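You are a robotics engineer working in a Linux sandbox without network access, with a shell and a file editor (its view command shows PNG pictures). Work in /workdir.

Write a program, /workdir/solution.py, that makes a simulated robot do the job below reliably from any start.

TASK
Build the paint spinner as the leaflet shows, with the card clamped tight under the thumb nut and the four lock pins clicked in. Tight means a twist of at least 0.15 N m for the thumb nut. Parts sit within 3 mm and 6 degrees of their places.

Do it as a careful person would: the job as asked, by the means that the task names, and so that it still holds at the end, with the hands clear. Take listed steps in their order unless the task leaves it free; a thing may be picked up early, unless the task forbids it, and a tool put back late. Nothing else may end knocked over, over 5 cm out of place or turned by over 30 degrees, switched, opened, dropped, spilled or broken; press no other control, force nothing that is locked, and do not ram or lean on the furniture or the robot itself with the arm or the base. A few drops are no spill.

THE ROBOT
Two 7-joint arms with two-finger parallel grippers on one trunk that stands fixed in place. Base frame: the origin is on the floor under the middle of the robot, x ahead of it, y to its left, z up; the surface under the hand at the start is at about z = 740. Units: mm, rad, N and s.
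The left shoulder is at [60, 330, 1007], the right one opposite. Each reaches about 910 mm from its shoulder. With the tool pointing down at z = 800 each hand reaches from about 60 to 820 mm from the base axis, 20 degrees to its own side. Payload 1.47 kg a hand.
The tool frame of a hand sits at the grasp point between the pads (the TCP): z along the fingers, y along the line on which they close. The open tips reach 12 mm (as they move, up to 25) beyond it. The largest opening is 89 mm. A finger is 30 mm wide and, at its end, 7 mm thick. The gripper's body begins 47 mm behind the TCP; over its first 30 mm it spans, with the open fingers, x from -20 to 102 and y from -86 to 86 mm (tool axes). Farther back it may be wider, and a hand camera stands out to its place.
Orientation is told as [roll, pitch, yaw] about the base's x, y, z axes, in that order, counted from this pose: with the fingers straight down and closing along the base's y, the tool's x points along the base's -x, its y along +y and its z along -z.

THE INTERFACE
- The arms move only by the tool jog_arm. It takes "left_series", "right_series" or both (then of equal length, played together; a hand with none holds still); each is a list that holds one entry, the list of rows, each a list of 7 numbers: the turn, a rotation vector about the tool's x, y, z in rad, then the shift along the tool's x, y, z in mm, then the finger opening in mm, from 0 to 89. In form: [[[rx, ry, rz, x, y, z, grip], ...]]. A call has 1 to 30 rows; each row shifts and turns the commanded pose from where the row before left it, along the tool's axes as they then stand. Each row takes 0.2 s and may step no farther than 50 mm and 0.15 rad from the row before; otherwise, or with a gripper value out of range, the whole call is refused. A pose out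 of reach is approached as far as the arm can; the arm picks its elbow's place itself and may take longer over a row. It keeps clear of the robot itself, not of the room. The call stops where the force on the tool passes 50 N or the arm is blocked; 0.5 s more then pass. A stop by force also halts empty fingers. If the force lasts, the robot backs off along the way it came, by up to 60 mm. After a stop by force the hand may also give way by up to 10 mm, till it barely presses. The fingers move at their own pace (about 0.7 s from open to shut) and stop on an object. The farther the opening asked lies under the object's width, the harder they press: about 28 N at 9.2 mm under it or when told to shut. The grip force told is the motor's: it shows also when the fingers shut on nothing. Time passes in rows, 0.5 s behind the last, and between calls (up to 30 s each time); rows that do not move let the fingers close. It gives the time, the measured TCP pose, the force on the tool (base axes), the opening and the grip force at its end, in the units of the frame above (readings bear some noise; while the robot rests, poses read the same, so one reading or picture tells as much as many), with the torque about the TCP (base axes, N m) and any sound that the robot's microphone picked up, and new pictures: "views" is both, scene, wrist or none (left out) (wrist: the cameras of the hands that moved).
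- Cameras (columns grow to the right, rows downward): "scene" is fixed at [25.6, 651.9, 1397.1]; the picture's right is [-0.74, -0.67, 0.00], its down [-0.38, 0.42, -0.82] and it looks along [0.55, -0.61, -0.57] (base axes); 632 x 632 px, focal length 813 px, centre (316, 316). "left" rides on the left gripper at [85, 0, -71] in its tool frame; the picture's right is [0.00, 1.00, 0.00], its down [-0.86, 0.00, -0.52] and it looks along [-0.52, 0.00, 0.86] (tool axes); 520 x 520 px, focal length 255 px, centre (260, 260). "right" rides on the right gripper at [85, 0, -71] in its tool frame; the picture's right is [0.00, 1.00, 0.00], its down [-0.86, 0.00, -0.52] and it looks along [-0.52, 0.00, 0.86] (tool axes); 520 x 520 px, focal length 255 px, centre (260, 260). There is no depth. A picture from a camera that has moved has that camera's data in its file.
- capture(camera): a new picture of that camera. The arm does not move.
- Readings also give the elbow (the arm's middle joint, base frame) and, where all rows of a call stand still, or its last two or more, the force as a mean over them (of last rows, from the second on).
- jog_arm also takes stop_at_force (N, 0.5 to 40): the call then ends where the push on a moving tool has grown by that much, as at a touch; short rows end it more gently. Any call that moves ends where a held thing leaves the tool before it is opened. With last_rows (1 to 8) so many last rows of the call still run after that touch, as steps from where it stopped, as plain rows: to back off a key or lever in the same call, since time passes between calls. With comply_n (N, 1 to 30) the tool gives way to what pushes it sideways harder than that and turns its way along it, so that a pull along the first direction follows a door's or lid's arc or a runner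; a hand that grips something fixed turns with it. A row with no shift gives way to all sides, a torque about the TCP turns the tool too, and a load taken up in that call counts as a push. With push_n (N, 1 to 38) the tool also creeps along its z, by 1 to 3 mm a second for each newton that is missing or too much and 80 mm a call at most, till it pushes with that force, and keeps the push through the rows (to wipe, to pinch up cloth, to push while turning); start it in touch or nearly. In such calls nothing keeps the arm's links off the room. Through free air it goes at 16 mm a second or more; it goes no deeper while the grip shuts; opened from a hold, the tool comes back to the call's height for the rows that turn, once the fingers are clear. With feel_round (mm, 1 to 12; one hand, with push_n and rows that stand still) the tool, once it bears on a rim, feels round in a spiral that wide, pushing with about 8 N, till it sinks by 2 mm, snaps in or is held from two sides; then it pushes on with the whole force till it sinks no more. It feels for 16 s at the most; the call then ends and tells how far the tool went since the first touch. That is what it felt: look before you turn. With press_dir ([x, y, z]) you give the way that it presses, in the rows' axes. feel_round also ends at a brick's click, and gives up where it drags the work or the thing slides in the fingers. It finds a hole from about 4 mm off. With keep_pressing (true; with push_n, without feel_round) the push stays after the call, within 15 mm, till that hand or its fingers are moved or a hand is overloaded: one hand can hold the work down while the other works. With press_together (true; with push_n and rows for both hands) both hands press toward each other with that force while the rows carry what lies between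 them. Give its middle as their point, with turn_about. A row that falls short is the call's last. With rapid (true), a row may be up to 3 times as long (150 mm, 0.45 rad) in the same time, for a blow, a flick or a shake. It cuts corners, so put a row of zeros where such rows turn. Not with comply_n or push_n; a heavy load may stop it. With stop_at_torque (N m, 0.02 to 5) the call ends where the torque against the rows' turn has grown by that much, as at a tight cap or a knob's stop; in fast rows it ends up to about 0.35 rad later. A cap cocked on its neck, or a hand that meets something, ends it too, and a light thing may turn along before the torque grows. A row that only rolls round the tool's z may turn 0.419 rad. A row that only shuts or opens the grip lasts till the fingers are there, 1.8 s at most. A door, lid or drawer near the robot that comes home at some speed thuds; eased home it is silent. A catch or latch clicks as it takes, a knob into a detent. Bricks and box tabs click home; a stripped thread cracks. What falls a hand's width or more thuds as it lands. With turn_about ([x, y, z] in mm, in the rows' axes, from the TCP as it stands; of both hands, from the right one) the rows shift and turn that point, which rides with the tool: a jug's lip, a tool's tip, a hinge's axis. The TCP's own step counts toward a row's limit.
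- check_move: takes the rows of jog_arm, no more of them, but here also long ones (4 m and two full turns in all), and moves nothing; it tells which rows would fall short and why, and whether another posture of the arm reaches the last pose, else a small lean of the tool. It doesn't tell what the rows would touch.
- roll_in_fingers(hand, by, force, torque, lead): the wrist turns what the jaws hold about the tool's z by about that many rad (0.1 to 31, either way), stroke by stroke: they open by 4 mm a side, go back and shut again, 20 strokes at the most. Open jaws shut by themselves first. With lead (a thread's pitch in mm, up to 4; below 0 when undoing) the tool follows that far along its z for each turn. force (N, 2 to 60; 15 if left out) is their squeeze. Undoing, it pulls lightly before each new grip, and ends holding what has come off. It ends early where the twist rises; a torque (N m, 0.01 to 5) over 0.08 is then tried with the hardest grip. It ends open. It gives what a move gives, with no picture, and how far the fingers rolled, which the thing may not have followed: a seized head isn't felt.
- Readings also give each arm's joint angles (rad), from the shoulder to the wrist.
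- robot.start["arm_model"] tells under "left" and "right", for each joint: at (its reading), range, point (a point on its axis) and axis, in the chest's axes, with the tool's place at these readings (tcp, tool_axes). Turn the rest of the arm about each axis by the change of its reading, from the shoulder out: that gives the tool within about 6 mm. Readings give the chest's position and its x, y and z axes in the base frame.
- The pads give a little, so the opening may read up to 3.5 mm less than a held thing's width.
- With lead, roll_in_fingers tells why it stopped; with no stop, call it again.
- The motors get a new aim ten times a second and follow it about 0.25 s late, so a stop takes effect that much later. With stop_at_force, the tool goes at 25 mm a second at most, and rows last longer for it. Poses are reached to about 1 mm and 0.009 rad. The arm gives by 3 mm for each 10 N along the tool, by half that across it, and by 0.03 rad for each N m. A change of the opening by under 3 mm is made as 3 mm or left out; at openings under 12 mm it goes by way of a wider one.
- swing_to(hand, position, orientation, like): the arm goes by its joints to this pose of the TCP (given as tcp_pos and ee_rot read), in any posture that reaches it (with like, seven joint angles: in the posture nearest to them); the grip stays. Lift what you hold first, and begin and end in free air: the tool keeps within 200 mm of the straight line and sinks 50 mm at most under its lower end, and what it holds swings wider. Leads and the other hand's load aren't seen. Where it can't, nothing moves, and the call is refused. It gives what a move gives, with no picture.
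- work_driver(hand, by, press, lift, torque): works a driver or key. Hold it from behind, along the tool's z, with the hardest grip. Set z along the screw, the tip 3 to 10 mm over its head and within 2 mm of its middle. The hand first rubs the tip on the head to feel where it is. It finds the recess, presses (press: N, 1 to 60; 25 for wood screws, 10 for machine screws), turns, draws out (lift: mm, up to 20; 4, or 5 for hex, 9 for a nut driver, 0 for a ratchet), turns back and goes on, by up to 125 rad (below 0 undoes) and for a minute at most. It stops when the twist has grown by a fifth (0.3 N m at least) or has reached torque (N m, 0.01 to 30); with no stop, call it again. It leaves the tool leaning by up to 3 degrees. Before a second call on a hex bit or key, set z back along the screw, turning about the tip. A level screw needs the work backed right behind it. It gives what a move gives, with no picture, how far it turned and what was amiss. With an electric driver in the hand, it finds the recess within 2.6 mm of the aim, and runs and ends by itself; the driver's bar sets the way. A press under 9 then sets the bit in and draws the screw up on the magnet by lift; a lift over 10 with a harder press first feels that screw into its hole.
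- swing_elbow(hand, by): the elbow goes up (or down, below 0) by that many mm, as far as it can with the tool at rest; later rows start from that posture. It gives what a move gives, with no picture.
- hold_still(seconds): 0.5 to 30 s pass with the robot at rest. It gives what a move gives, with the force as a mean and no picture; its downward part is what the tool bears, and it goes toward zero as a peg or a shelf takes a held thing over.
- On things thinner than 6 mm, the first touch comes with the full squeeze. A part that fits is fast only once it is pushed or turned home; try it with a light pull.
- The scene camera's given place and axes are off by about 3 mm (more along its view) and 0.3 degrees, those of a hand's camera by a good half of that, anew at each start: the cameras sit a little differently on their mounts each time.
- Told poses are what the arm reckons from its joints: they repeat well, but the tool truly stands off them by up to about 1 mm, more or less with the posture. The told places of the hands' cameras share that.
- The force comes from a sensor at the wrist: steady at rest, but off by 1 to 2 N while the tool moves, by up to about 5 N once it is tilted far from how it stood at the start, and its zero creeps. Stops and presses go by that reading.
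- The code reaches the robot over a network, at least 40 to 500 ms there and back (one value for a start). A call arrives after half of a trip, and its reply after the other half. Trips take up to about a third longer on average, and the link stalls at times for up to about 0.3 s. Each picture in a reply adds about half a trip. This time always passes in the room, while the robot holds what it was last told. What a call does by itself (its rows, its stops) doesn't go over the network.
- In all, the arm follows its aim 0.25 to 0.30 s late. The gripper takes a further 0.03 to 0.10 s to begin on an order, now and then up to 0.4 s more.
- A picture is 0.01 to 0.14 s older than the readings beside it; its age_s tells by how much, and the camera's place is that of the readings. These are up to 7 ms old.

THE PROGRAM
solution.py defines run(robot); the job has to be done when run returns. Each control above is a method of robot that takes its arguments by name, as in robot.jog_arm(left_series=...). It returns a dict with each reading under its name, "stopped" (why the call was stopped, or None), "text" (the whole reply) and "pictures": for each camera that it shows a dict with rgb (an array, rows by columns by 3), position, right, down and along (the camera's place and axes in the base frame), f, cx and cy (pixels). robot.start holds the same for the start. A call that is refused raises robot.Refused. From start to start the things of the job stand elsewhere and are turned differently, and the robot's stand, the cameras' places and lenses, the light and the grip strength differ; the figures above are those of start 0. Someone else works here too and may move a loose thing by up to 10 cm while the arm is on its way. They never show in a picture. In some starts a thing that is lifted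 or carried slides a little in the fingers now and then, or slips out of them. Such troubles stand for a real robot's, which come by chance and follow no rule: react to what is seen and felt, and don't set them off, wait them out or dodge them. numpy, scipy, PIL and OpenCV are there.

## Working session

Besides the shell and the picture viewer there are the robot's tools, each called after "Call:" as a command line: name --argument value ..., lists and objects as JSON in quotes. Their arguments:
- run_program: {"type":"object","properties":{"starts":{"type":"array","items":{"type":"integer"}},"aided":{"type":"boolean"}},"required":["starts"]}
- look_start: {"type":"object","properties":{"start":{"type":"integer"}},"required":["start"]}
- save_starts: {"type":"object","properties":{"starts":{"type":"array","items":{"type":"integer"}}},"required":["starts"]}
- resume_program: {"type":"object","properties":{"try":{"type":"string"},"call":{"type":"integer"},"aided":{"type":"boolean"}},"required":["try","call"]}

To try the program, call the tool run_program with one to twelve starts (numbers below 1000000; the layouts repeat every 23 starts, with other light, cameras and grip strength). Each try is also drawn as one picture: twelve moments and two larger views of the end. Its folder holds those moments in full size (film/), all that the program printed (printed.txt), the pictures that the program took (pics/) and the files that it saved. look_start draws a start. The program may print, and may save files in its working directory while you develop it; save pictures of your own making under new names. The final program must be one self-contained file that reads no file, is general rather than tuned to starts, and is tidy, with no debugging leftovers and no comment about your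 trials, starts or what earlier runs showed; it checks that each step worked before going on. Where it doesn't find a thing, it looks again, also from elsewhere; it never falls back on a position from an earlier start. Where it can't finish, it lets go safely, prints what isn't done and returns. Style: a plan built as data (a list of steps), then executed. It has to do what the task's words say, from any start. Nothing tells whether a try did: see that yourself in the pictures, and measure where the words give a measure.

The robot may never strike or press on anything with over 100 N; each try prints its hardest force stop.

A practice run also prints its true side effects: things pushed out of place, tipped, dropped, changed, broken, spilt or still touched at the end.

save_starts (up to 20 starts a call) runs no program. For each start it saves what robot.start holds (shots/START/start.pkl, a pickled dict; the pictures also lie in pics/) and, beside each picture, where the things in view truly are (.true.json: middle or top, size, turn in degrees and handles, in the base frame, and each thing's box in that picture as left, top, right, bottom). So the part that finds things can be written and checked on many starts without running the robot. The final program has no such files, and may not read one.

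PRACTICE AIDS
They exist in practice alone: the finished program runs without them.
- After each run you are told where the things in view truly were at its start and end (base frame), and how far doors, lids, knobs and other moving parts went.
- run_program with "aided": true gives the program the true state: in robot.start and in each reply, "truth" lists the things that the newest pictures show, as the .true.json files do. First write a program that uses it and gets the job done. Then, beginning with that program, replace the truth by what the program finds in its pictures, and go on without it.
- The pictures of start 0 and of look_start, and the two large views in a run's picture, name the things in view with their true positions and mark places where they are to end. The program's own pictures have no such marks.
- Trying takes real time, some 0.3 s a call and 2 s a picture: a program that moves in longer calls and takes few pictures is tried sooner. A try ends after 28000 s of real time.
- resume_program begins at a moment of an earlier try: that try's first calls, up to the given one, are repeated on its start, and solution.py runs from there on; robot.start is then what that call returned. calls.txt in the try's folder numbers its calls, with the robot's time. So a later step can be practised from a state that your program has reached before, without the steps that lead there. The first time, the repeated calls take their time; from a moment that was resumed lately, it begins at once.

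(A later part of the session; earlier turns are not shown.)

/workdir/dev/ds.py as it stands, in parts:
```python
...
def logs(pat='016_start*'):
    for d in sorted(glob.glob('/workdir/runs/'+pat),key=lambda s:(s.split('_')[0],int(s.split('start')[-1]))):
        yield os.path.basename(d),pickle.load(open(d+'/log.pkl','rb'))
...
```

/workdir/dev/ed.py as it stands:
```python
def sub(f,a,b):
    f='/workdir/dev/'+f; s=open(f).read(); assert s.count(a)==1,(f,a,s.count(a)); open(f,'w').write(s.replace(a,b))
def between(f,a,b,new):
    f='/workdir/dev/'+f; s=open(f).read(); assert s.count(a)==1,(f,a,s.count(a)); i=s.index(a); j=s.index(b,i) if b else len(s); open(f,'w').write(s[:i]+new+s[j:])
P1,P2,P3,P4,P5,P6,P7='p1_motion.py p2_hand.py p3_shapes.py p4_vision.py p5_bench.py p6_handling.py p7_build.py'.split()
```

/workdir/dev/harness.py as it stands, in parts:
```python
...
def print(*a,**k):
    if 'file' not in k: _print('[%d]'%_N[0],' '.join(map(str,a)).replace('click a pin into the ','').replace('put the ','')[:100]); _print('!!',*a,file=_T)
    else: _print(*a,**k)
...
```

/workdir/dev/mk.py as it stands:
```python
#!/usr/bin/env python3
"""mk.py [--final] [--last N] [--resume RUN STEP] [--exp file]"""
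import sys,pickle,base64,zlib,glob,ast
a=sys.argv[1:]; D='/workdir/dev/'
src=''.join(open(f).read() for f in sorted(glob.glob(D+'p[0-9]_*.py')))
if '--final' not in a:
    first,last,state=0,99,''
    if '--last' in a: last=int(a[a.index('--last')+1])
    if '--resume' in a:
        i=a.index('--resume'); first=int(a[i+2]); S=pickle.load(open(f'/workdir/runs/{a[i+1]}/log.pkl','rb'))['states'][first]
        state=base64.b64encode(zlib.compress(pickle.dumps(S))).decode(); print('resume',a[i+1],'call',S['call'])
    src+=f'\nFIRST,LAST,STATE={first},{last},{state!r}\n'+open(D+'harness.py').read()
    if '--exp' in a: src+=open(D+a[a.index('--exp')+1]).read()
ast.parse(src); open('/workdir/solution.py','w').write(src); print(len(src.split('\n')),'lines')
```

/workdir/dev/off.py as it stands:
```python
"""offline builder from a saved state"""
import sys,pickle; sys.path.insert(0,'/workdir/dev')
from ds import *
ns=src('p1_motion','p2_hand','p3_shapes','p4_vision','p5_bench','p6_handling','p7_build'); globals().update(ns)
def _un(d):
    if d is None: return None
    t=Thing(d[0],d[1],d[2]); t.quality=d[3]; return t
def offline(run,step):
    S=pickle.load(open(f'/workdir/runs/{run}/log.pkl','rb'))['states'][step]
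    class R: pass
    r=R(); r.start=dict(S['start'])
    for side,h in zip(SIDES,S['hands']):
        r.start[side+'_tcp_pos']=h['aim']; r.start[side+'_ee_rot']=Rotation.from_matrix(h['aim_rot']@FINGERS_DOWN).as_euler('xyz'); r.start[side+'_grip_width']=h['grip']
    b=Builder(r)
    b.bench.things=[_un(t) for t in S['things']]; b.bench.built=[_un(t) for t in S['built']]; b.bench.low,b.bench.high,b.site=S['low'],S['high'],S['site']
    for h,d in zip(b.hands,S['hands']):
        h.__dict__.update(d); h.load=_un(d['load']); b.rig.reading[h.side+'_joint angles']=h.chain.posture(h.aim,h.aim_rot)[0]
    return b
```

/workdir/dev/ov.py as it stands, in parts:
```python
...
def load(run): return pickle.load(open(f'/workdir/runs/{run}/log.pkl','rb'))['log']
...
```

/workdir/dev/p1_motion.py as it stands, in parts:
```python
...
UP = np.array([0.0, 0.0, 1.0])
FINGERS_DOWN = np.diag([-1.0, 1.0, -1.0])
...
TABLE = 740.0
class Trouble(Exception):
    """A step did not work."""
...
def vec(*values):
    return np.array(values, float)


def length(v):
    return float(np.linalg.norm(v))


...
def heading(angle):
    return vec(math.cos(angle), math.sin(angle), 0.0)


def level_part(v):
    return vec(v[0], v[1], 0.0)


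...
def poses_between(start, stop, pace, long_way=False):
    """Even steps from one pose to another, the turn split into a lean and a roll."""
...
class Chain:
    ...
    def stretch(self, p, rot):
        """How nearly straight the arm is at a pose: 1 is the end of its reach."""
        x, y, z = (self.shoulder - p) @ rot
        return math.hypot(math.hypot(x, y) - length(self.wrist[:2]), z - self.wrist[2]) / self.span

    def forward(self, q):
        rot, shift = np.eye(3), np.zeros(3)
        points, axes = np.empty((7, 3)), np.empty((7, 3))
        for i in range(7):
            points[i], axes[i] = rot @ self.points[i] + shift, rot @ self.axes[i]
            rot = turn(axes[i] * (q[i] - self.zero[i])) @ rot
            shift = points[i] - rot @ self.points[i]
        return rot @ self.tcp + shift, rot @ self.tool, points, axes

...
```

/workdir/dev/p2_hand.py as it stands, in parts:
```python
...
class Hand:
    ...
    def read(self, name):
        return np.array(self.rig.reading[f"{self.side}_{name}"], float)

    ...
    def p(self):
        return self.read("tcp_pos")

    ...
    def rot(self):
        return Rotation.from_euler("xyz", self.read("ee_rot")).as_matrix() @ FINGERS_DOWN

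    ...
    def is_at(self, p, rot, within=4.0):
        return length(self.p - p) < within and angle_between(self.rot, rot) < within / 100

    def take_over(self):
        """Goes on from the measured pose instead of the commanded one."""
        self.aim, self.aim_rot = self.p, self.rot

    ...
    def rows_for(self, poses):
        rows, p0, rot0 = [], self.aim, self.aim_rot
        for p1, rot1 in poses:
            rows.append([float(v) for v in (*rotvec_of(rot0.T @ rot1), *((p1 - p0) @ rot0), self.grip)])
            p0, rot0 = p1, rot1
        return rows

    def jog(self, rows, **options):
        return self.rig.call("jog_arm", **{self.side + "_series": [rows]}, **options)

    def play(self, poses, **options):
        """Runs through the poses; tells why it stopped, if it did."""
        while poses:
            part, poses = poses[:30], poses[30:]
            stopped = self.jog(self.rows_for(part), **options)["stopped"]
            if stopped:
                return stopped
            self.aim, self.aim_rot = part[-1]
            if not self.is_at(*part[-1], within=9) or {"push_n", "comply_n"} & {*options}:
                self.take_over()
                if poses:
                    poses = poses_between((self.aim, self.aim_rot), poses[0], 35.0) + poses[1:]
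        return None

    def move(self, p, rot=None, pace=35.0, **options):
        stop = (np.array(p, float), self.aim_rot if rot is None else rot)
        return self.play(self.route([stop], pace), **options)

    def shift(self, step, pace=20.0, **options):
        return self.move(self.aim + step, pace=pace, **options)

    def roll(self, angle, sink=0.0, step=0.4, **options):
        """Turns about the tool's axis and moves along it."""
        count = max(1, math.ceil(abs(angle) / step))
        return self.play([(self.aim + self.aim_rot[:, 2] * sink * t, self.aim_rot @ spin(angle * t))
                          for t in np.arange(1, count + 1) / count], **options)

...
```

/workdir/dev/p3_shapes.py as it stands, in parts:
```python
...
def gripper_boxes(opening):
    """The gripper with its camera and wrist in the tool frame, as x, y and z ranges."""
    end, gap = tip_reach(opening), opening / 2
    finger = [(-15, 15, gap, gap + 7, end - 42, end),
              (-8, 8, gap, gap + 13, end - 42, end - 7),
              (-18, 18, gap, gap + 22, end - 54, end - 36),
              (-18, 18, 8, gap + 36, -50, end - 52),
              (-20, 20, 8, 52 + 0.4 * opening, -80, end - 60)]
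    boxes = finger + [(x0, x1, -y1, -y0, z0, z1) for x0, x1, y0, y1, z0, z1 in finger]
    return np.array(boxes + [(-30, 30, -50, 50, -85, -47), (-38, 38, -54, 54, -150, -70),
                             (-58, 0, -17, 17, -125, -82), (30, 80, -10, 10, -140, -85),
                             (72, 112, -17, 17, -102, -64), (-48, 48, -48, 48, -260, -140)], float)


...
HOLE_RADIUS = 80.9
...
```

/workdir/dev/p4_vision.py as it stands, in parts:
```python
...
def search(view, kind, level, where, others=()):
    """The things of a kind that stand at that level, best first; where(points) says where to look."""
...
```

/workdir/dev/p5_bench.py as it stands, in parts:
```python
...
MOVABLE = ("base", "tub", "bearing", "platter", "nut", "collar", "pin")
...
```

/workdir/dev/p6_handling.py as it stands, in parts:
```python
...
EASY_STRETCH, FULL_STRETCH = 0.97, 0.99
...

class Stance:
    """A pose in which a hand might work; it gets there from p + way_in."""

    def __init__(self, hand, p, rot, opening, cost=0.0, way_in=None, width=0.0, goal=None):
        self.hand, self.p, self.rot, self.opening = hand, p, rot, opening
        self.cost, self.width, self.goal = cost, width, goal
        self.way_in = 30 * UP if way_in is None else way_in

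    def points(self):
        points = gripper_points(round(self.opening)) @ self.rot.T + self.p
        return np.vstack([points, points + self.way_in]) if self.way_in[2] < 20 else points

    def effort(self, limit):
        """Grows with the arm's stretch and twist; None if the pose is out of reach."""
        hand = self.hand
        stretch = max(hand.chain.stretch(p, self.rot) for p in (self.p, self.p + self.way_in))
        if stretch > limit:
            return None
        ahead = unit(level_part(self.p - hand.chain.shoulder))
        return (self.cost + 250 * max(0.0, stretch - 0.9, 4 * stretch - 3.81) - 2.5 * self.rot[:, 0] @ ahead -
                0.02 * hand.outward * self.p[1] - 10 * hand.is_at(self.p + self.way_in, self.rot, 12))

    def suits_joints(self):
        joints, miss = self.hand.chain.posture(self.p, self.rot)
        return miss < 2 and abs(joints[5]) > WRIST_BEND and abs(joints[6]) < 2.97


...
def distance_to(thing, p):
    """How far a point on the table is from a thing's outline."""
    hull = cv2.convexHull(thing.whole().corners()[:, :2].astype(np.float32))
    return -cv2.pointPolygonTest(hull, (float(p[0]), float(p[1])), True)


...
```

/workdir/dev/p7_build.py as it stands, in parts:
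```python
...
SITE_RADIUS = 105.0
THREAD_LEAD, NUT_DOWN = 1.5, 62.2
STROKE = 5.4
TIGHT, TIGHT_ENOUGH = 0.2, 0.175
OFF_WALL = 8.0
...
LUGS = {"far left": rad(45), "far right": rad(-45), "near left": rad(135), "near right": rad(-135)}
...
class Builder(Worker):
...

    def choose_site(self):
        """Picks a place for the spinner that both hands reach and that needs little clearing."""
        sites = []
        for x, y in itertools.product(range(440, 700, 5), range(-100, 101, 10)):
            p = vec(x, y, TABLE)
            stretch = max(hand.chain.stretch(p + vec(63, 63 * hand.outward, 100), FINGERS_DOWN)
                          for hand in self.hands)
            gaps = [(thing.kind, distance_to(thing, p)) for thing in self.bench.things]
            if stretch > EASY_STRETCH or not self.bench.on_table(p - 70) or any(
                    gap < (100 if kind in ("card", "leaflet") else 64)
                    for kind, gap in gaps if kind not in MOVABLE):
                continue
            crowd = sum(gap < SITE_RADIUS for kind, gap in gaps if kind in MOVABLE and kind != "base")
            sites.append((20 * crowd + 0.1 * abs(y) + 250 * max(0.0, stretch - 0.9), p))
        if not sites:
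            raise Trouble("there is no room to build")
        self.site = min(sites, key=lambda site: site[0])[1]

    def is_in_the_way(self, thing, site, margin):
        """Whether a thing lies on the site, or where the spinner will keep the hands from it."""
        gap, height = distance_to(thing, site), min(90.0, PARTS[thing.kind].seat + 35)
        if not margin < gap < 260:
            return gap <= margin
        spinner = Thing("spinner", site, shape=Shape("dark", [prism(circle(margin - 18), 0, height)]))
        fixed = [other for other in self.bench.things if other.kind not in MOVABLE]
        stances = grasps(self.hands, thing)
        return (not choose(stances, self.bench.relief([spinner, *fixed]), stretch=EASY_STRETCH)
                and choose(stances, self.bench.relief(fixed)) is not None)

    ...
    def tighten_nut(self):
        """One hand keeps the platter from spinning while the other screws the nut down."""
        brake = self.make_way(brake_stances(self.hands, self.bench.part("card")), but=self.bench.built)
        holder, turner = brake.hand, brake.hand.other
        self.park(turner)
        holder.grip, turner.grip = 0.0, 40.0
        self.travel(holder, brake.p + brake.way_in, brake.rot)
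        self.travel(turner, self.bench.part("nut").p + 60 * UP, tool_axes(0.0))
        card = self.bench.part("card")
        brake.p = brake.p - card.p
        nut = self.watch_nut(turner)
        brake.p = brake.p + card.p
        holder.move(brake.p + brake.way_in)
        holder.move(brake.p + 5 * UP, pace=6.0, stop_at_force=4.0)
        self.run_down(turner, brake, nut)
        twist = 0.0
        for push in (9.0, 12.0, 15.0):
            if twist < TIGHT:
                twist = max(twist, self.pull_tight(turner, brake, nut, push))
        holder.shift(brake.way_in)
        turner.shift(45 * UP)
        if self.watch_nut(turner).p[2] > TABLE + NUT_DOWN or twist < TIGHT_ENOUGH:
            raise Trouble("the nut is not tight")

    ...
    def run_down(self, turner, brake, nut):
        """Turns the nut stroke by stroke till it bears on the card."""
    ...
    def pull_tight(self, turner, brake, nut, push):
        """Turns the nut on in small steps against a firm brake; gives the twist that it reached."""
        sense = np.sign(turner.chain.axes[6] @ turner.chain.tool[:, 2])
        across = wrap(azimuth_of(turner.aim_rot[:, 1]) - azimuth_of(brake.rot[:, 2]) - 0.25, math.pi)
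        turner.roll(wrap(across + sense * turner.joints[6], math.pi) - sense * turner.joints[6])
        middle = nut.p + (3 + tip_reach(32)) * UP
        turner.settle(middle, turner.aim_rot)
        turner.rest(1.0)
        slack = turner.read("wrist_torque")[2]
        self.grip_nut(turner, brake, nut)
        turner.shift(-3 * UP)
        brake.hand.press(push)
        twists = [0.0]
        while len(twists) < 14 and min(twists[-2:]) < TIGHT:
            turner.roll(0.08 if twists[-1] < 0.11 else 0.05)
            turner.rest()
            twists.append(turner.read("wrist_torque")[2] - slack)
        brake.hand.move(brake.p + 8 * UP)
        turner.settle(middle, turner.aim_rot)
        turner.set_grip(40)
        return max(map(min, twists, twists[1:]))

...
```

```bash
cd /workdir; sed -n '207,402p' tmp/s.txt | grep -v "pull_tight>roll\|settle" | cut -c1-150 | sed 's/tighten_nut>//' | head -120
```

```text
 fit watch_nut nut p[640.15 -1.51 802.2 ] moved [-0.12 -0.82 0. ] turned 0.0 tilt 0.0 q0.90 err [ 0.2 0.5 -1.5] tilt0
 405 552s l tighten_nut p[640.4 94.7 826.7] w0.0 F[ 1.3 -0.3 -1.5] T[-0.18 0.02 -0.13]  
 406 554s l tighten_nut p[639.9 65.6 819.7] w0.0 F[ 0.8 -0.3 -1.4] T[-0.16 0.01 -0.07]  
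 407 556s r run_down>roll p[640.4 -1.6 863.4] w40.2 F[ 0.4 0.9 -0.2] T[-0.13 0.07 0. ]  
 410 559s r run_down>grip_nut>set_grip p[640.1 -1. 829.1] w31.1 F[ 0.2 0.7 -0.4] T[-0.11 0.06 -0.01]  
 411 561s l run_down>grip_nut>shift p[640. 65.4 814.4] w0.0 F[ 0.9 -0.2 -0.6] T[-0.16 0. -0.07]  stopped in row 8 (left hand): F; 
 412 562s l run_down>shift p[640.1 65.3 814.1] w0.0 F[0.1 0.1 1.7] T[-0.2 0.02 -0.07]  
 413 563s r run_down>roll p[640.2 -1.2 828.9] w31.1 F[ 0.3 0.7 -0.3] T[-0.14 -0.01 0. ]  stopped in row 4 (right hand): the torque grew by
 414 564s l run_down p[640.1 65.4 819.6] w0.0 F[ 1. -0.3 -1.4] T[-0.18 0.01 -0.09]  
 415 565s r run_down>set_grip p[640.2 -1.2 828.9] w40.2 F[ 0. 0.9 -0.3] T[-0.13 0. -0.01]  
 416 566s r run_down>roll p[640. -1.2 828.2] w40.2 F[ 0. 0.7 -0.2] T[-0.11 0. -0.01]  
 twist [-0.1 0.03 -0.01] holder [ 1.2 -0.4 -1.3] [640.2 65.3 819.6]
 422 574s r pull_tight>grip_nut>set_grip p[640.4 -1.5 830.4] w31.8 F[ 0.1 0.7 -0.1] T[-0.12 0.01 -0.01]  
 423 576s l pull_tight>grip_nut>shift p[640.2 65.2 814.6] w0.0 F[ 0.9 -0.6 -0.3] T[-0.12 0.01 -0.08]  stopped in row 8 (left hand): F; 
 424 577s r pull_tight>shift p[640.7 -1.3 830.3] w31.8 F[-1. -0.1 3.5] T[-0.15 0.08 0. ]  
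 425 580s l pull_tight>press p[641. 65. 813.2] w0.0 F[-1.1 1. 8.9] T[-0.27 0.09 -0.18]  
 twist [-0.37 0. -0.03] holder [-0.7 1. 8.7] [641.1 65. 813.1]
 twist [-0.45 0.11 -0.01] holder [-0.6 1.1 8.6] [641.2 65. 813.1]
 twist [-0.4 -0.02 0. ] holder [-0.4 1. 8.6] [641.3 64.9 813.1]
 twist [-0.45 0.06 0. ] holder [-0.2 0.9 8.2] [641.3 65. 812.9]
 twist [-0.43 0.02 0. ] holder [-0.2 0.7 8.4] [641.3 64.9 813. ]
 twist [-0.45 0.11 0. ] holder [-0.4 1.1 8.7] [641.3 64.9 813. ]
 twist [-0.47 0.09 -0.02] holder [-0.9 1.3 8.9] [641.5 65. 812.7]
 twist [-0.49 0.1 -0.01] holder [-0.7 1.1 8.7] [641.8 65.1 812.5]
 twist [-0.45 0.12 -0.01] holder [-0.6 1.3 8.4] [641.8 65.2 812.4]
 twist [-0.4 0.14 -0.03] holder [-1.3 1.2 8.6] [641.9 65.2 812.2]
 twist [-0.43 0.17 -0.03] holder [-1.2 2.2 8.8] [642. 65.2 811.7]
 twist [-0.41 0.18 -0.03] holder [-0.7 1.8 8.3] [642.2 65.1 811.3]
 twist [-0.34 0.25 -0.04] holder [-0.8 2. 8.3] [642.2 65.5 809.9]
 452 606s l pull_tight p[638.9 65.8 812.5] w0.0 F[ 0.9 0.1 -0.8] T[-0.11 0.01 -0.07]  
 457 611s r pull_tight>set_grip p[640.3 -1.5 830.3] w39.5 F[ 0. 1.1 -0.4] T[-0.17 0.01 -0.02]  
 twist [-0.12 0.01 -0.01] holder [ 1.2 -0.3 -0.9] [639.3 65.8 812.6]
 464 619s r pull_tight>grip_nut>set_grip p[639.8 -1.4 830.1] w31.8 F[-0.1 1.7 0. ] T[-0.11 0.03 -0.01]  
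 465 620s l pull_tight>grip_nut>shift p[639.3 65.9 812.7] w0.0 F[ 1.2 -0.6 0. ] T[-0.16 0.02 -0.1 ]  stopped in row 3 (left hand): F; 
 466 621s r pull_tight>shift p[640.1 -1.4 829.9] w31.8 F[-1.7 0.4 3.4] T[-0.14 0.09 0.01]  
 467 623s l pull_tight>press p[641.3 65.5 811.3] w0.0 F[-1.8 2. 11.6] T[-0.4 0.11 -0.25]  
 twist [-0.52 0.03 -0.01] holder [-1. 1.8 11.5] [641.7 65.4 811.4]
 twist [-0.52 0.01 0. ] holder [-0.9 1.7 11.5] [641.8 65.3 811.4]
 twist [-0.52 0.05 0.01] holder [-0.4 1.5 11.6] [641.8 65.4 811.5]
 twist [-0.51 0.09 0.01] holder [-0.5 1.2 11.2] [641.8 65.3 811.5]
 twist [-0.54 0.12 0. ] holder [-0.6 1.6 11. ] [641.7 65.4 811.3]
 twist [-0.49 0.12 0. ] holder [-0.8 1.3 10.9] [641.7 65.4 811.2]
 twist [-0.51 0.13 0. ] holder [-0.5 1.2 10.8] [641.6 65.7 810.6]
 twist [-0.5 0.2 -0.01] holder [-0.6 2.2 11.4] [641.4 65.7 810.3]
 twist [-0.47 0.2 -0.02] holder [-0.6 2.1 10.8] [641.3 65.8 809.9]
 twist [-0.46 0.2 0. ] holder [-0.4 2.2 11.1] [641.6 65.8 809.6]
 twist [-0.44 0.23 0.01] holder [-0.3 2.2 11.1] [642. 65.9 809.3]
 twist [-0.45 0.05 0.01] holder [ 0.6 1.6 12.2] [642.3 66. 808.8]
 twist [-0.45 0.07 0.07] holder [ 1.5 1.3 11.6] [642.4 66.1 808.4]
 494 650s l pull_tight p[638.7 65.8 810.9] w0.0 F[ 1.7 -0.3 -0.3] T[-0.17 -0.01 -0.11]  
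 499 655s r pull_tight>set_grip p[639.9 -0.1 830.1] w39.5 F[0.4 1. 0.2] T[-0.16 0.02 -0.01]  
 twist [-0.16 0.04 0. ] holder [ 1. -0.3 0.8] [638.5 66. 811.2]
 504 660s r pull_tight>grip_nut>set_grip p[640. -0.6 829.8] w31.8 F[0.2 0.9 3.1] T[-0.23 -0.02 0. ]  
 505 662s l pull_tight>grip_nut>shift p[638.6 66.1 811.6] w0.0 F[ 1.1 -0.7 1.1] T[-0.13 0.01 -0.12]  stopped in row 3 (left hand): F; 
 506 662s r pull_tight>shift p[640. -0.5 829.7] w31.8 F[-1.2 -0.2 4.5] T[-0.19 0.05 0. ]  
 507 665s l pull_tight>press p[640.3 66.1 809.6] w0.0 F[-1.3 2.8 15. ] T[-0.4 0.07 -0.26]  
 twist [-0.64 -0.02 0.01] holder [-1.1 2.7 15. ] [640.5 66. 809.6]
 twist [-0.66 -0.05 0.01] holder [-0.7 2.8 15. ] [640.6 66. 809.5]
 twist [-0.66 -0.02 -0.01] holder [-1.2 2.9 15.1] [640.7 65.9 809.4]
 twist [-0.65 -0.02 0.01] holder [-1.2 2.8 15. ] [640.7 65.9 809.5]
 twist [-0.62 -0.05 0.01] holder [-1.1 2.6 14.8] [640.7 65.9 809.2]
 twist [-0.58 -0.03 0.03] holder [-0.6 2.3 14.3] [640.7 65.9 809.1]
 twist [-0.6 -0.07 0.06] holder [ 0.4 2. 13.9] [641.2 65.9 809.1]
 twist [-0.57 -0.01 0.07] holder [ 1. 1.7 13.9] [641.7 65.7 809.1]
 twist [-0.63 -0.04 0.11] holder [ 2.5 1.1 14.4] [642.4 65.9 808.9]
 twist [-0.62 -0.02 0.12] holder [ 3.2 0.8 14.5] [642.8 65.9 809. ]
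 twist [-0.59 0.04 0.13] holder [ 3. 1.8 14.8] [643.4 65.8 808.8]
 twist [-0.59 -0.08 0.17] holder [ 4.6 0.8 14.3] [643.6 65.9 809. ]
 twist [-0.63 -0.05 0.18] holder [ 4.5 1.1 15.5] [644. 66. 808.7]
 534 692s l pull_tight p[639.3 65.3 810.6] w0.0 F[2.8 0. 1.2] T[-0.2 0.02 -0.11]  
 539 696s r pull_tight>set_grip p[639.5 0.1 830.1] w39.9 F[-0.2 1.5 0.9] T[-0.14 0.02 -0.02]  
 540 698s l shift p[637.9 95.7 821.6] w0.0 F[ 1.3 -0.3 -1.4] T[-0.15 0.02 -0.15]  
 541 699s r shift p[640. -4.1 871.8] w39.9 F[ 0.2 1. -0.2] T[-0.15 0.03 -0.02]  
 look #40 call 543 right 
 fit follow_spinner tub p[641.63 -2.89 762. ] moved [ 0.75 -1.67 0. ] turned 0.2 tilt 0.0 q0.71 err [0.6 0.1 0. ] tilt0 dyaw -0.3
 fit watch_nut nut p[640.95 -3.13 802.63] moved [0.04 0.05 0.43] turned 0.0 tilt 0.0 q0.93 err [ 0.9 -0.1 -0.1] tilt0
 fit watch_nut nut p[640.73 -2.93 802.2 ] moved [-0.17 0.24 0. ] turned 0.0 tilt 0.0 q0.94 err [ 0.7 0.1 -0.5] tilt0
!! tighten the thumb nut: the nut is not tight
 544 704s r park>travel>follow p[ 501.4 -419.9 960.2] w39.9 F[ 0.1 1.1 -0.1] T[-0.15 0.01 -0.02]  
 545 706s l travel>follow p[641.5 93.2 826.5] w0.0 F[ 1.4 -0.3 -1. ] T[-0.1 0.03 -0.16]  
 546 711s r travel>follow p[641. -2.7 862.6] w39.9 F[ 0.3 1.1 -0.3] T[-0.17 0.04 -0.02]  
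 look #41 call 548 right 
 fit follow_spinner tub p[641.26 -2.52 762. ] moved [-0.37 0.37 0. ] turned 0.0 tilt 0.0 q0.53 err [0.3 0.5 0. ] tilt0 dyaw -0.3
 fit watch_nut nut p[640.44 -2.76 802.01] moved [ 0.08 -0.2 -0.19] turned 0.0 tilt 0.0 q0.90 err [ 0.4 0.2 -0.7] tilt0
 fit watch_nut nut p[640.62 -2.9 802.2 ] moved [ 0.25 -0.34 0. ] turned 0.0 tilt 0.0 q0.94 err [ 0.6 0.1 -0.5] tilt0
 549 713s l tighten_nut p[640.7 94.5 826.6] w0.0 F[ 1.2 -0.6 -1.2] T[-0.12 0.01 -0.13]  
 550 715s l tighten_nut p[640.5 63.7 819.7] w0.0 F[ 1.1 0.1 -1.2] T[-0.14 0. -0.11]  
 551 717s r run_down>roll p[641. -3.1 862.7] w39.9 F[0.2 0.8 0. ] T[-0.11 0.04 -0.02]  
 553 720s r run_down>grip_nut>set_grip p[640.4 -2.5 829.4] w32.5 F[0.4 1.2 0.3] T[-0.15 0.05 -0.01]  
 554 722s l run_down>grip_nut>shift p[640.8 64. 814.7] w0.0 F[ 1.2 -0.4 -0.6] T[-0.13 0.02 -0.1 ]  stopped in row 7 (left hand): F; 
 555 722s l run_down>shift p[640.9 63.9 814.4] w0.0 F[0.3 0.1 2.1] T[-0.15 0.04 -0.15]  
 556 724s r run_down>roll p[640.4 -2.7 829.7] w32.5 F[0.8 1.1 0.4] T[-0.11 0.04 -0.02]  stopped in row 2 (right hand): the torque grew by 
 557 724s l run_down p[640.6 64.2 819.6] w0.0 F[ 1.2 -0.5 -1.3] T[-0.13 0.02 -0.13]  
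 558 725s r run_down>set_grip p[640.2 -2.6 829.6] w39.9 F[0.3 1. 0. ] T[-0.15 0.05 -0.01]  
 559 726s r run_down>roll p[640.1 -2.2 830. ] w39.9 F[ 0.2 1.1 -0.2] T[-0.16 0.03 -0.02]  
 twist [-0.12 0.06 -0.01] holder [ 1.3 -0.3 -1.3] [640.8 64.1 820. ]
 562 731s r pull_tight>grip_nut>set_grip p[640.5 -2.7 829.6] w31.5 F[ 0.6 0.7 -0.1] T[-0.12 0.09 -0.02]  
 563 734s l pull_tight>grip_nut>shift p[640.8 64. 814.7] w0.0 F[ 1.2 -0.4 -0.5] T[-0.14 0.01 -0.1 ]  stopped in row 8 (left hand): F; 
 564 734s r pull_tight>shift p[640.7 -2.5 829.6] w31.5 F[-0.5 0. 3.8] T[-0.17 0.16 0. ]  
 565 737s l pull_tight>press p[641.5 63.7 813.2] w0.0 F[-1.5 1.8 9.6] T[-0.28 0.04 -0.2 ]  
 twist [-0.49 -0.01 0.06] holder [1.7 1.3 8.3] [643.1 63.6 812.9]
 twist [-0.53 0.01 0.13] holder [3.5 0.6 8.7] [643.7 63.6 812.9]
 twist [-0.47 0.03 0.14] holder [3.7 0.5 8.5] [643.8 63.7 812.8]
 twist [-0.5 0.02 0.16] holder [4.1 0.6 8.5] [644. 63.8 812.8]
 twist [-0.47 0. 0.13] holder [3.4 0.7 8.6] [644.4 64.1 812.5]
 twist [-0.43 0.02 0.18] holder [4.7 0. 8.6] [645. 63.9 812.6]
 twist [-0.41 0.05 0.21] holder [ 5.7 -0.5 7.8] [645.4 63.9 812.5]
 twist [-0.44 0.01 0.21] holder [5.6 0.6 9.3] [645.6 63.8 812.5]
 582 754s l pull_tight p[639.1 64.2 813.9] w0.0 F[ 1.8 0. -0.5] T[-0.15 0.02 -0.14]  
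 587 759s r pull_tight>set_grip p[640.7 -2.9 829.3] w40.2 F[0.4 0.8 0. ] T[-0.12 0.06 -0.02]  
 588 760s l shift p[639.6 94. 825.8] w0.0 F[ 1.2 -0.5 -1.3] T[-0.13 0.01 -0.13]  
 589 761s r shift p[640.3 -4.3 872.3] w40.2 F[ 0.2 1.1 -0.1] T[-0.16 0.03 -0.02]  
 look #42 call 591 right 
 fit follow_spinner tub p[641.34 -2.69 762. ] moved [ 0.08 -0.17 0. ] turned 0.0 tilt 0.0 q0.60 err [0.3 0.3 0. ] tilt0 dyaw -0.3
 fit watch_nut nut p[640.74 -3.14 802.54] moved [ 0.04 -0.07 0.34] turned 0.0 tilt 0.0 q0.88 err [ 0.7 -0.1 -0.2] tilt0
 fit watch_nut nut p[640.59 -3.06 802.2 ] moved [-0.11 0.01 0. ] turned 0.0 tilt 0.0 q0.88 err [ 0.6 -0.1 -0.5] tilt0
== end 8 ok=True call 591 t=762 real 1036
```

```bash
cd /workdir; cat > dev/t_nut.py <<'EOF'
import sys,re,glob
for f in sorted(glob.glob('/workdir/runs/'+sys.argv[1]+'/trace.txt')):
    s=open(f).read()
    if '== STEP 8' not in s: continue
    s=s[s.index('== STEP 8'):]; s=s[:s.index('== end 8')] if '== end 8' in s else s
    out=[]; n=0; z=None
    for l in s.split('\n'):
        if 'run_down>grip_nut>set_grip' in l: n+=1
        m=re.search(r'run_down>roll.*stopped in row (\d+)',l)
        if m: out.append('S%d.%s'%(n,m[1])); n=0
        if 'pull_tight>grip_nut>set_grip' in l: out.append('|')
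        m=re.match(r'\s+twist \[([^\]]*)\]',l)
        if m: out.append('%d'%round(100*float(m[1].split()[2])))
        if l.startswith('!!'): out.append('!!')
    print(f.split('/')[-2],' '.join(out)[:170])
EOF
python3 dev/t_nut.py '03*'
```

```text
030_start0 S7.14 0 | 6 11 13 13 16 17 20 20
030_start2 S7.14 -1 | 10 12 15 15 17 18 19 21
030_start5 S7.14 0 | 11 12 14 15 17 18 19 21 21
031_start1 S7.14 2 | 13 15 15 19 21 21 22 23
031_start10 S7.14 0 | 14 16 17 19 20 20
031_start11 S7.14 0 | 6 11 11 11 14 16 17 21 20
031_start4 S7.14 2 | 13 14 16 18 19 20 21 23 21 21 20 24 26
031_start6 S7.14 0 | 13 15 15 19 19 21 20
031_start7 S7.14 1 | 7 11 13 14 15 18 17 17 20 20 20 23 21 1 | 12 19 23 24
031_start8 S7.14 0 | 7 9 12 14 15 17 18 19 19 18 19 15 19 1 | 15 16 20 17 18 22 25
031_start9 S7.14 2 | 15 16 19 18 21 23 22 !! S1.4 2 | 21 27 22 !! S1.4 2 | 24 27 !! S1.5 3 | 17 18 19 20 20 22 24 24 !! S1.4 2 | 19 20 20 22 22 !!
033_start1 S7.14 1 | 12 16 16 19 19 19 18 21 21 22 21 25 24
033_start10 S7.14 0 | 10 13 16 17 16 19 18 19 20 19 18 18 20 -1 | 19 23
033_start13 S7.14 -1 | 10 13 15 14 17 19 19
033_start14 S7.14 2 | 10 14 15 17 20 19 19 21 25 25
033_start15 S7.14 3 | 9 12 15 17 19 19 20 23 24
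033_start7 S7.14 1 | 7 10 14 16 18 18 18 20 20 20 21 19 20 0 | 13 20 24
033_start9 S7.14 2 | 14 15 17 17 19 19 21 23 26
035_start12 S7.14 0 | 9 12 14 14 12 12 13 12 11 15 15 15 17 0 | 13 19 21 21
035_start16 S7.14 0 | 5 7 11 13 13 16 16 20 20
035_start18 S7.14 1 | 10 14 17 18 21 21 20 21 22 22
035_start20 S6.14 -1 | -2 1 0 1 1 0 0 0 0 0 -1 -3 -2 -1 | -1 1 0 0 0 0 -4 -1 -2 -2 -4 -6 -7 -1 | 0 2 1 0 1 1 -1 -2 -2 -3 -3 -4 -3 !! S1.4 -1 | -3 -1 0 0 0 0 -2 -1 -1 -3 -3 -3 -4 -1 |
035_start7 S7.14 1 | 8 11 12 15 17 18 20 18 20 21 19 16 21 1 | 10 23 24
```

```bash
cd /workdir/dev; cat > _e.py <<'EOF'
from ed import *
between(P2,'    def play(self, poses, **options):','    def move(self, p','''    def play(self, poses, **options):
        """Runs through the poses; tells why it stopped, if it did."""
        while poses:
            poses = poses_between((self.aim, self.aim_rot), poses[0], 45.0) + poses[1:]
            part, poses = poses[:30], poses[30:]
            stopped = self.jog(self.rows_for(part), **options)["stopped"]
            if stopped:
                return stopped
            self.aim, self.aim_rot = part[-1]
            if not self.is_at(*part[-1], within=9) or {"push_n", "comply_n"} & {*options}:
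                self.take_over()
        return None

''')
sub(P2,'def roll(self, angle, sink=0.0, step=0.4, **options):','def roll(self, angle, sink=0.0, **options):')
sub(P2,'math.ceil(abs(angle) / step))','math.ceil(abs(angle) / 0.3))')
sub(P3,'(-48, 48, -48, 48, -260, -140)','(-48, 48, -48, 48, -330, -140)')
sub(P1,'''    def forward(self, q):''','''    def is_folded(self, p, rot):
        """Whether a pose brings the wrist too near the shoulder."""
        return length(level_part(p + self.wrist[2] * rot[:, 2] - self.shoulder)) < 260

    def forward(self, q):''')
sub(P6,'        if stretch > limit:\n','        if stretch > limit or hand.chain.is_folded(self.p + self.way_in, self.rot):\n')
sub(P7,'THREAD_LEAD, NUT_DOWN = 1.5, 62.2','THREAD_LEAD, NUT_DOWN = 1.75, 62.2')
sub(P7,'TIGHT, TIGHT_ENOUGH = 0.2, 0.175','LOOSE, TIGHT_ENOUGH, TIGHT = 0.07, 0.175, 0.2')
between(P7,'''        self.run_down(turner, brake, nut)
        twist = 0.0''','        holder.shift(brake.way_in)','''        twist = 0.0
        for push in (9.0, 11.0, 13.0, 15.0):
            if twist < LOOSE:
                self.run_down(turner, brake, nut)
            if twist < TIGHT:
                twist = max(twist, self.pull_tight(turner, brake, nut, push))
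''')
sub(P7,'while len(twists) < 14 and min(twists[-2:]) < TIGHT:','while len(twists) < (14 if max(twists) > LOOSE else 7) and min(twists[-2:]) < TIGHT:')
sub(P7,'''        brake.hand.move(brake.p + 8 * UP)
''','''        brake.hand.shift(18 * UP)
        brake.hand.take_over()
        brake.hand.move(brake.p + 5 * UP)
''')
EOF
python3 _e.py; ls ../shots | tr '\n' ' '; cat > t_site.py <<'EOF'
import sys; sys.path.insert(0,'/workdir/dev')
from off import *
last={}
for name,d in logs('0[13]*'):
    if 1 in d.get('states',{}) and 0 in d['states'] and name[:3]>='019': last[int(name.split('start')[1])]=name
for k in sorted(last):
    b=offline(last[k],1)
    try: b.choose_site()
    except Trouble: b.site=None
    f={t.kind:t for t in b.bench.things}
    s=b.site
    print(k,last[k],'edge',b.bench.low,b.bench.high[1],'holder',f['pin holder'].p[:2].round(),'card',f['card'].p[:2].round(),'site',s if s is None else s[:2],
          '' if s is None else 'st %.3f cardgap %.0f'%(max(h.chain.stretch(s+vec(63,63*h.outward,100),FINGERS_DOWN) for h in b.hands),distance_to(f['card'],s)))
c=b.hands[0].chain; print(c.span,c.wrist)
EOF
python3 t_site.py
```

```text
0 1 10 11 12 13 14 15 16 17 18 19 2 20 21 22 3 4 5 6 7 8 9 Traceback (most recent call last):
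  File "/workdir/dev/t_site.py", line 5, in <module>
    if 1 in d.get('states',{}) and 0 in d['states'] and name[:3]>='019': last[int(name.split('start')[1])]=name
            ^^^^^
AttributeError: 'list' object has no attribute 'get'
```

```bash
cd /workdir/dev; sed -i "s/if 1 in d.get/if isinstance(d,dict) and 1 in d.get/" t_site.py; python3 t_site.py; python3 - <<'EOF'
import json,glob
seen={}
for f in glob.glob('/workdir/shots/22/pics/*.true.json'):
    d=json.load(open(f)); d=d if isinstance(d,list) else d.get('things',d)
    for t in d: seen[(t['name'],round(t['centre'][0]),round(t['centre'][1]))]=1
print(list(seen))
EOF
```

```text
0 030_start0 edge [ 380. -615.] 595.0 holder [506. -52.] card [ 537. -205.] site [595.  80.] st 0.956 cardgap 239
1 033_start1 edge [ 380. -615.] 545.0 holder [ 505. -101.] card [ 511. -273.] site [590. -50.] st 0.927 cardgap 185
2 030_start2 edge [ 380. -610.] 595.0 holder [505. -50.] card [ 494. -241.] site [590.   0.] st 0.894 cardgap 208
3 019_start3 edge [ 330. -600.] 620.0 holder [454.  49.] card [ 474. -139.] site [555.  50.] st 0.881 cardgap 154
4 031_start4 edge [ 430. -610.] 610.0 holder [556.   1.] card [ 492. -177.] site [640.   0.] st 0.964 cardgap 179
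5 030_start5 edge [ 330. -620.] 595.0 holder [455. -51.] card [ 421. -261.] site [540.   0.] st 0.825 cardgap 235
6 031_start6 edge [ 380. -615.] 600.0 holder [503. -48.] card [ 507. -241.] site [590. -30.] st 0.914 cardgap 175
7 035_start7 edge [ 330. -550.] 620.0 holder [455. 100.] card [455. -68.] site [555.  50.] st 0.881 cardgap 102
8 031_start8 edge [ 430. -595.] 610.0 holder [555.  48.] card [ 523. -137.] site [640.   0.] st 0.964 cardgap 128
9 033_start9 edge [ 330. -615.] 595.0 holder [453. -47.] card [ 437. -211.] site [555. -10.] st 0.852 cardgap 181
10 033_start10 edge [ 380. -610.] 615.0 holder [505.  -0.] card [ 574. -212.] site [590.   0.] st 0.894 cardgap 161
11 031_start11 edge [ 380. -595.] 615.0 holder [505.  49.] card [ 564. -193.] site [590.   0.] st 0.894 cardgap 143
12 035_start12 edge [ 330. -615.] 550.0 holder [ 453. -100.] card [ 400. -284.] site [585. -20.] st 0.900 cardgap 271
13 033_start13 edge [ 430. -610.] 605.0 holder [553.  -1.] card [ 554. -176.] site [640.   0.] st 0.964 cardgap 145
14 033_start14 edge [ 430. -610.] 610.0 holder [556.   0.] card [ 513. -203.] site [640.   0.] st 0.964 cardgap 188
15 033_start15 edge [ 380. -600.] 610.0 holder [505.  50.] card [ 513. -112.] site [590.  70.] st 0.942 cardgap 146
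16 035_start16 edge [ 380. -545.] 615.0 holder [504.  99.] card [491. -66.] site [590.  50.] st 0.928 cardgap 101
17 035_start17 edge [ 430. -550.] 610.0 holder [554.  98.] card [551. -66.] site None 
18 035_start18 edge [ 430. -600.] 615.0 holder [555.  51.] card [ 554. -126.] site [640.   0.] st 0.964 cardgap 101
19 035_start19 edge [ 480. -595.] 610.0 holder [607.  49.] card [ 693. -108.] site None 
20 035_start20 edge [ 430. -610.] 610.0 holder [556.  -3.] card [ 602. -161.] site [640.   0.] st 0.964 cardgap 114
21 035_start21 edge [ 330. -610.] 600.0 holder [453. -50.] card [ 455. -211.] site [540.   0.] st 0.825 cardgap 176
648.8424391757096 [  66.99   35.88 -246.79]
[('spinner base', 662, -3), ('drip tub', 687, 225), ('thrust bearing', 763, 351), ('spinner platter', 500, 426), ('spin card', 465, -90), ('splash collar', 750, -204), ('thumb nut', 569, -212), ('lock pin', 789, 4), ('lock pin', 430, 108), ('lock pin', 429, -7), ('lock pin', 496, -223), ('platter rest', 505, 225), ('card rest', 465, -90), ('pin holder', 505, 50)]
```

```bash
cd /workdir/dev; cat > _e.py <<'EOF'
from ed import *
between(P7,'''        for x, y in itertools.product(range(440, 700, 5)''','''            gaps = [''','''        for x, y in itertools.product(range(440, 700, 5), range(-260, 261, 10)):
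            p = vec(x, y, TABLE)
            stretch = max(hand.chain.stretch(p + vec(lug, lug * hand.outward, 100), FINGERS_DOWN)
                          for hand in self.hands for lug in (0, 63))
''')
EOF
python3 _e.py; python3 t_site.py | cut -c1-140
```

```text
0 030_start0 edge [ 380. -615.] 595.0 holder [506. -52.] card [ 537. -205.] site [595.  80.] st 0.956 cardgap 239
1 033_start1 edge [ 380. -615.] 545.0 holder [ 505. -101.] card [ 511. -273.] site [590. -50.] st 0.927 cardgap 185
2 030_start2 edge [ 380. -610.] 595.0 holder [505. -50.] card [ 494. -241.] site [590.   0.] st 0.894 cardgap 208
3 019_start3 edge [ 330. -600.] 620.0 holder [454.  49.] card [ 474. -139.] site [555.  50.] st 0.881 cardgap 154
4 031_start4 edge [ 430. -610.] 610.0 holder [556.   1.] card [ 492. -177.] site [640.   0.] st 0.964 cardgap 179
5 030_start5 edge [ 330. -620.] 595.0 holder [455. -51.] card [ 421. -261.] site [540.   0.] st 0.825 cardgap 235
6 031_start6 edge [ 380. -615.] 600.0 holder [503. -48.] card [ 507. -241.] site [590. -30.] st 0.914 cardgap 175
7 035_start7 edge [ 330. -550.] 620.0 holder [455. 100.] card [455. -68.] site [555.  50.] st 0.881 cardgap 102
8 031_start8 edge [ 430. -595.] 610.0 holder [555.  48.] card [ 523. -137.] site [640.   0.] st 0.964 cardgap 128
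9 033_start9 edge [ 330. -615.] 595.0 holder [453. -47.] card [ 437. -211.] site [555. -10.] st 0.852 cardgap 181
10 033_start10 edge [ 380. -610.] 615.0 holder [505.  -0.] card [ 574. -212.] site [590.   0.] st 0.894 cardgap 161
11 031_start11 edge [ 380. -595.] 615.0 holder [505.  49.] card [ 564. -193.] site [590.   0.] st 0.894 cardgap 143
12 035_start12 edge [ 330. -615.] 550.0 holder [ 453. -100.] card [ 400. -284.] site [585. -20.] st 0.900 cardgap 271
13 033_start13 edge [ 430. -610.] 605.0 holder [553.  -1.] card [ 554. -176.] site [640.   0.] st 0.964 cardgap 145
14 033_start14 edge [ 430. -610.] 610.0 holder [556.   0.] card [ 513. -203.] site [640.   0.] st 0.964 cardgap 188
15 033_start15 edge [ 380. -600.] 610.0 holder [505.  50.] card [ 513. -112.] site [590.  70.] st 0.942 cardgap 146
16 035_start16 edge [ 380. -545.] 615.0 holder [504.  99.] card [491. -66.] site [590.  50.] st 0.928 cardgap 101
17 035_start17 edge [ 430. -550.] 610.0 holder [554.  98.] card [551. -66.] site None 
18 035_start18 edge [ 430. -600.] 615.0 holder [555.  51.] card [ 554. -126.] site [640.   0.] st 0.964 cardgap 101
19 035_start19 edge [ 480. -595.] 610.0 holder [607.  49.] card [ 693. -108.] site None 
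20 035_start20 edge [ 430. -610.] 610.0 holder [556.  -3.] card [ 602. -161.] site [640.   0.] st 0.964 cardgap 114
21 035_start21 edge [ 330. -610.] 600.0 holder [453. -50.] card [ 455. -211.] site [540.   0.] st 0.825 cardgap 176
648.8424391757096 [  66.99   35.88 -246.79]
```

```bash
cd /workdir/dev; cat > t_site2.py <<'EOF'
import sys; sys.path.insert(0,'/workdir/dev')
from off import *
for name in ('035_start17','035_start19','035_start18'):
    b=offline(name,1); f={t.kind:t for t in b.bench.things}; res=[]
    for x,y in itertools.product(range(440,720,5),range(-260,261,5)):
        p=vec(x,y,TABLE)
        st=max(h.chain.stretch(p+vec(l,l*h.outward,100),FINGERS_DOWN) for h in b.hands for l in (0,63))
        if st>1.02: continue
        g={k:distance_to(f[k],p) for k in ('card','pin holder','platter rest','card rest','leaflet')}
        if min(g['pin holder'],g['platter rest'],g['card rest'])<64 or g['leaflet']<100: continue
        lug=min(distance_to(f['card'],p+81*heading(a)) for a in LUGS.values())
        res.append((st,x,y,g['card'],lug,x-b.bench.low[0]))
    R=np.array(res)
    for edge in (70,62,50):
      for cg,lg in ((100,0),(76,18),(70,0)):
        S=R[(R[:,3]>=cg)&(R[:,4]>=lg)&(R[:,5]>=edge)]
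        if len(S): print(name,edge,cg,lg,np.round(S[np.argmin(S[:,0])],3).tolist())
EOF
python3 t_site2.py
```

```text
035_start17 70 100 0 [0.964, 500.0, -210.0, 101.403, 35.922, 70.0]
035_start17 70 76 18 [0.946, 500.0, -195.0, 87.358, 20.979, 70.0]
035_start17 70 70 0 [0.929, 500.0, -180.0, 73.661, 6.036, 70.0]
035_start17 62 100 0 [0.959, 495.0, -210.0, 103.14, 35.518, 65.0]
035_start17 62 76 18 [0.941, 495.0, -195.0, 89.368, 20.544, 65.0]
035_start17 62 70 0 [0.918, 495.0, -175.0, 71.242, 0.619, 65.0]
035_start17 50 100 0 [0.933, 480.0, -200.0, 100.277, 26.642, 50.0]
035_start17 50 76 18 [0.927, 480.0, -195.0, 95.832, 21.728, 50.0]
035_start17 50 70 0 [0.903, 480.0, -175.0, 78.72, 2.376, 50.0]
035_start19 70 100 0 [0.968, 550.0, -160.0, 100.425, 34.518, 70.0]
035_start19 70 76 18 [0.898, 550.0, -80.0, 94.246, 38.896, 70.0]
035_start19 70 70 0 [0.898, 550.0, -80.0, 94.246, 38.896, 70.0]
035_start19 62 100 0 [0.887, 545.0, -75.0, 100.246, 42.415, 65.0]
035_start19 62 76 18 [0.887, 545.0, -75.0, 100.246, 42.415, 65.0]
035_start19 62 70 0 [0.887, 545.0, -75.0, 100.246, 42.415, 65.0]
035_start19 50 100 0 [0.852, 530.0, -55.0, 120.002, 54.282, 50.0]
035_start19 50 76 18 [0.852, 530.0, -55.0, 120.002, 54.282, 50.0]
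035_start19 50 70 0 [0.852, 530.0, -55.0, 120.002, 54.282, 50.0]
035_start18 70 100 0 [0.964, 640.0, 0.0, 100.893, 22.812, 210.0]
035_start18 70 76 18 [0.964, 640.0, 0.0, 100.893, 22.812, 210.0]
035_start18 70 70 0 [0.964, 640.0, 0.0, 100.893, 22.812, 210.0]
035_start18 62 100 0 [0.964, 640.0, 0.0, 100.893, 22.812, 210.0]
035_start18 62 76 18 [0.964, 640.0, 0.0, 100.893, 22.812, 210.0]
035_start18 62 70 0 [0.964, 640.0, 0.0, 100.893, 22.812, 210.0]
035_start18 50 100 0 [0.886, 480.0, 160.0, 243.977, 177.832, 50.0]
035_start18 50 76 18 [0.886, 480.0, 160.0, 243.977, 177.832, 50.0]
035_start18 50 70 0 [0.886, 480.0, 160.0, 243.977, 177.832, 50.0]
```

View /workdir/shots/17/pics/000_scene.png

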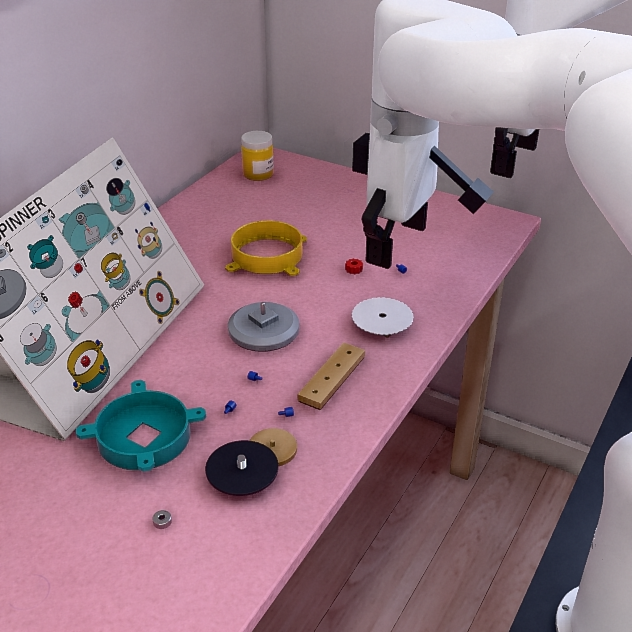

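View /workdir/shots/19/pics/000_scene.png

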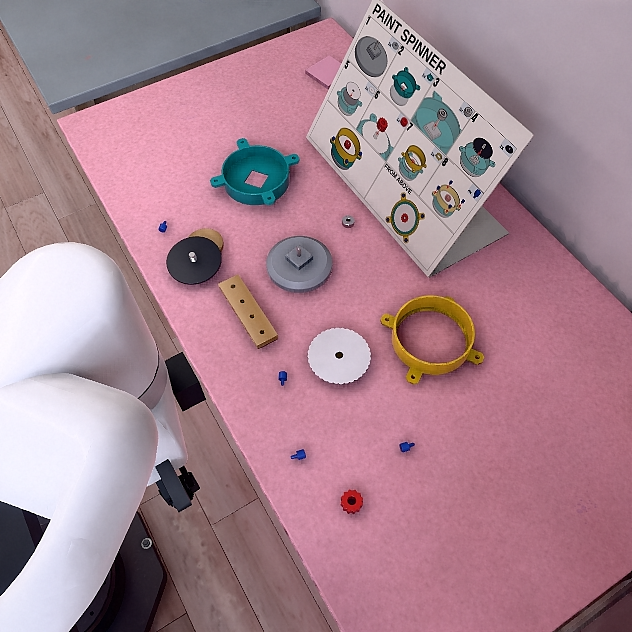

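```bash
cd /workdir/dev; cat > _e.py <<'EOF'
from ed import *
between(P7,'''    def choose_site(self):''','''    def is_in_the_way(''','''    def site_cost(self, p):
        """How awkward it is to build at a place; None if the spinner can't stand there."""
        stretch = max(hand.chain.stretch(p + vec(lug, lug * hand.outward, 100), FINGERS_DOWN)
                      for hand in self.hands for lug in (0, 63))
        edge = p[0] - self.bench.low[0]
        if stretch > FULL_STRETCH or edge < 66:
            return None
        cost = strain(stretch) + 0.1 * abs(p[1]) + 0.6 * max(0.0, 100 - edge)
        for thing in self.bench.things:
            gap = distance_to(thing, p)
            if thing.kind in MOVABLE:
                cost += 20 * (gap < SITE_RADIUS and thing.kind != "base")
            elif thing.kind in ("card", "leaflet"):
                lugs_gap = min(distance_to(thing, p + HOLE_RADIUS * heading(a)) for a in LUGS.values())
                if gap < 78 or lugs_gap < 20:
                    return None
                cost += max(0.0, 100 - gap)
            elif gap < 64:
                return None
        return cost

    def choose_site(self):
        """Picks a place for the spinner that both hands reach and that needs little clearing."""
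        places = [vec(x, y, TABLE) for x in range(440, 700, 5) for y in range(-260, 261, 10)]
        sites = [(cost, p) for p in places if (cost := self.site_cost(p)) is not None]
        if not sites:
            raise Trouble("there is no room to build")
        self.site = min(sites, key=lambda site: site[0])[1]

''')
sub(P6,'''        return (self.cost + 250 * max(0.0, stretch - 0.9, 4 * stretch - 3.81) - 2.5 * self.rot[:, 0] @ ahead -
                0.02''','''        return (self.cost + strain(stretch) - 2.5 * self.rot[:, 0] @ ahead -
                0.02''')
sub(P6,'''class Stance:
''','''def strain(stretch):
    return 250 * max(0.0, stretch - 0.9, 4 * stretch - 3.81)


class Stance:
''')
EOF
python3 _e.py; python3 t_site.py | cut -c1-140 | awk '{$2="";print}' | sed 's/edge.*site//' | tr '\n' ';'; cd ..; python3 dev/mk.py
```

```text
0   [595. 80.] st 0.956 cardgap 239;1   [590. -50.] st 0.927 cardgap 185;2   [590. 0.] st 0.894 cardgap 208;3   [555. 50.] st 0.881 cardgap 154;4   [640. 0.] st 0.964 cardgap 179;5   [540. 0.] st 0.825 cardgap 235;6   [590. -30.] st 0.914 cardgap 175;7   [555. 50.] st 0.881 cardgap 102;8   [640. 0.] st 0.964 cardgap 128;9   [555. -10.] st 0.852 cardgap 181;10   [590. 0.] st 0.894 cardgap 161;11   [590. 0.] st 0.894 cardgap 143;12   [585. -20.] st 0.900 cardgap 271;13   [640. 0.] st 0.964 cardgap 145;14   [640. 0.] st 0.964 cardgap 188;15   [590. 70.] st 0.942 cardgap 146;16   [590. 50.] st 0.928 cardgap 101;17   [ 505. -210.] st 0.964 cardgap 100;18   [640. 0.] st 0.964 cardgap 101;19   [550. -80.] st 0.898 cardgap 94;20   [640. 0.] st 0.964 cardgap 114;21   [540. 0.] st 0.825 cardgap 176;648.8424391757096  66.99 35.88 -246.79];2118 lines
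```

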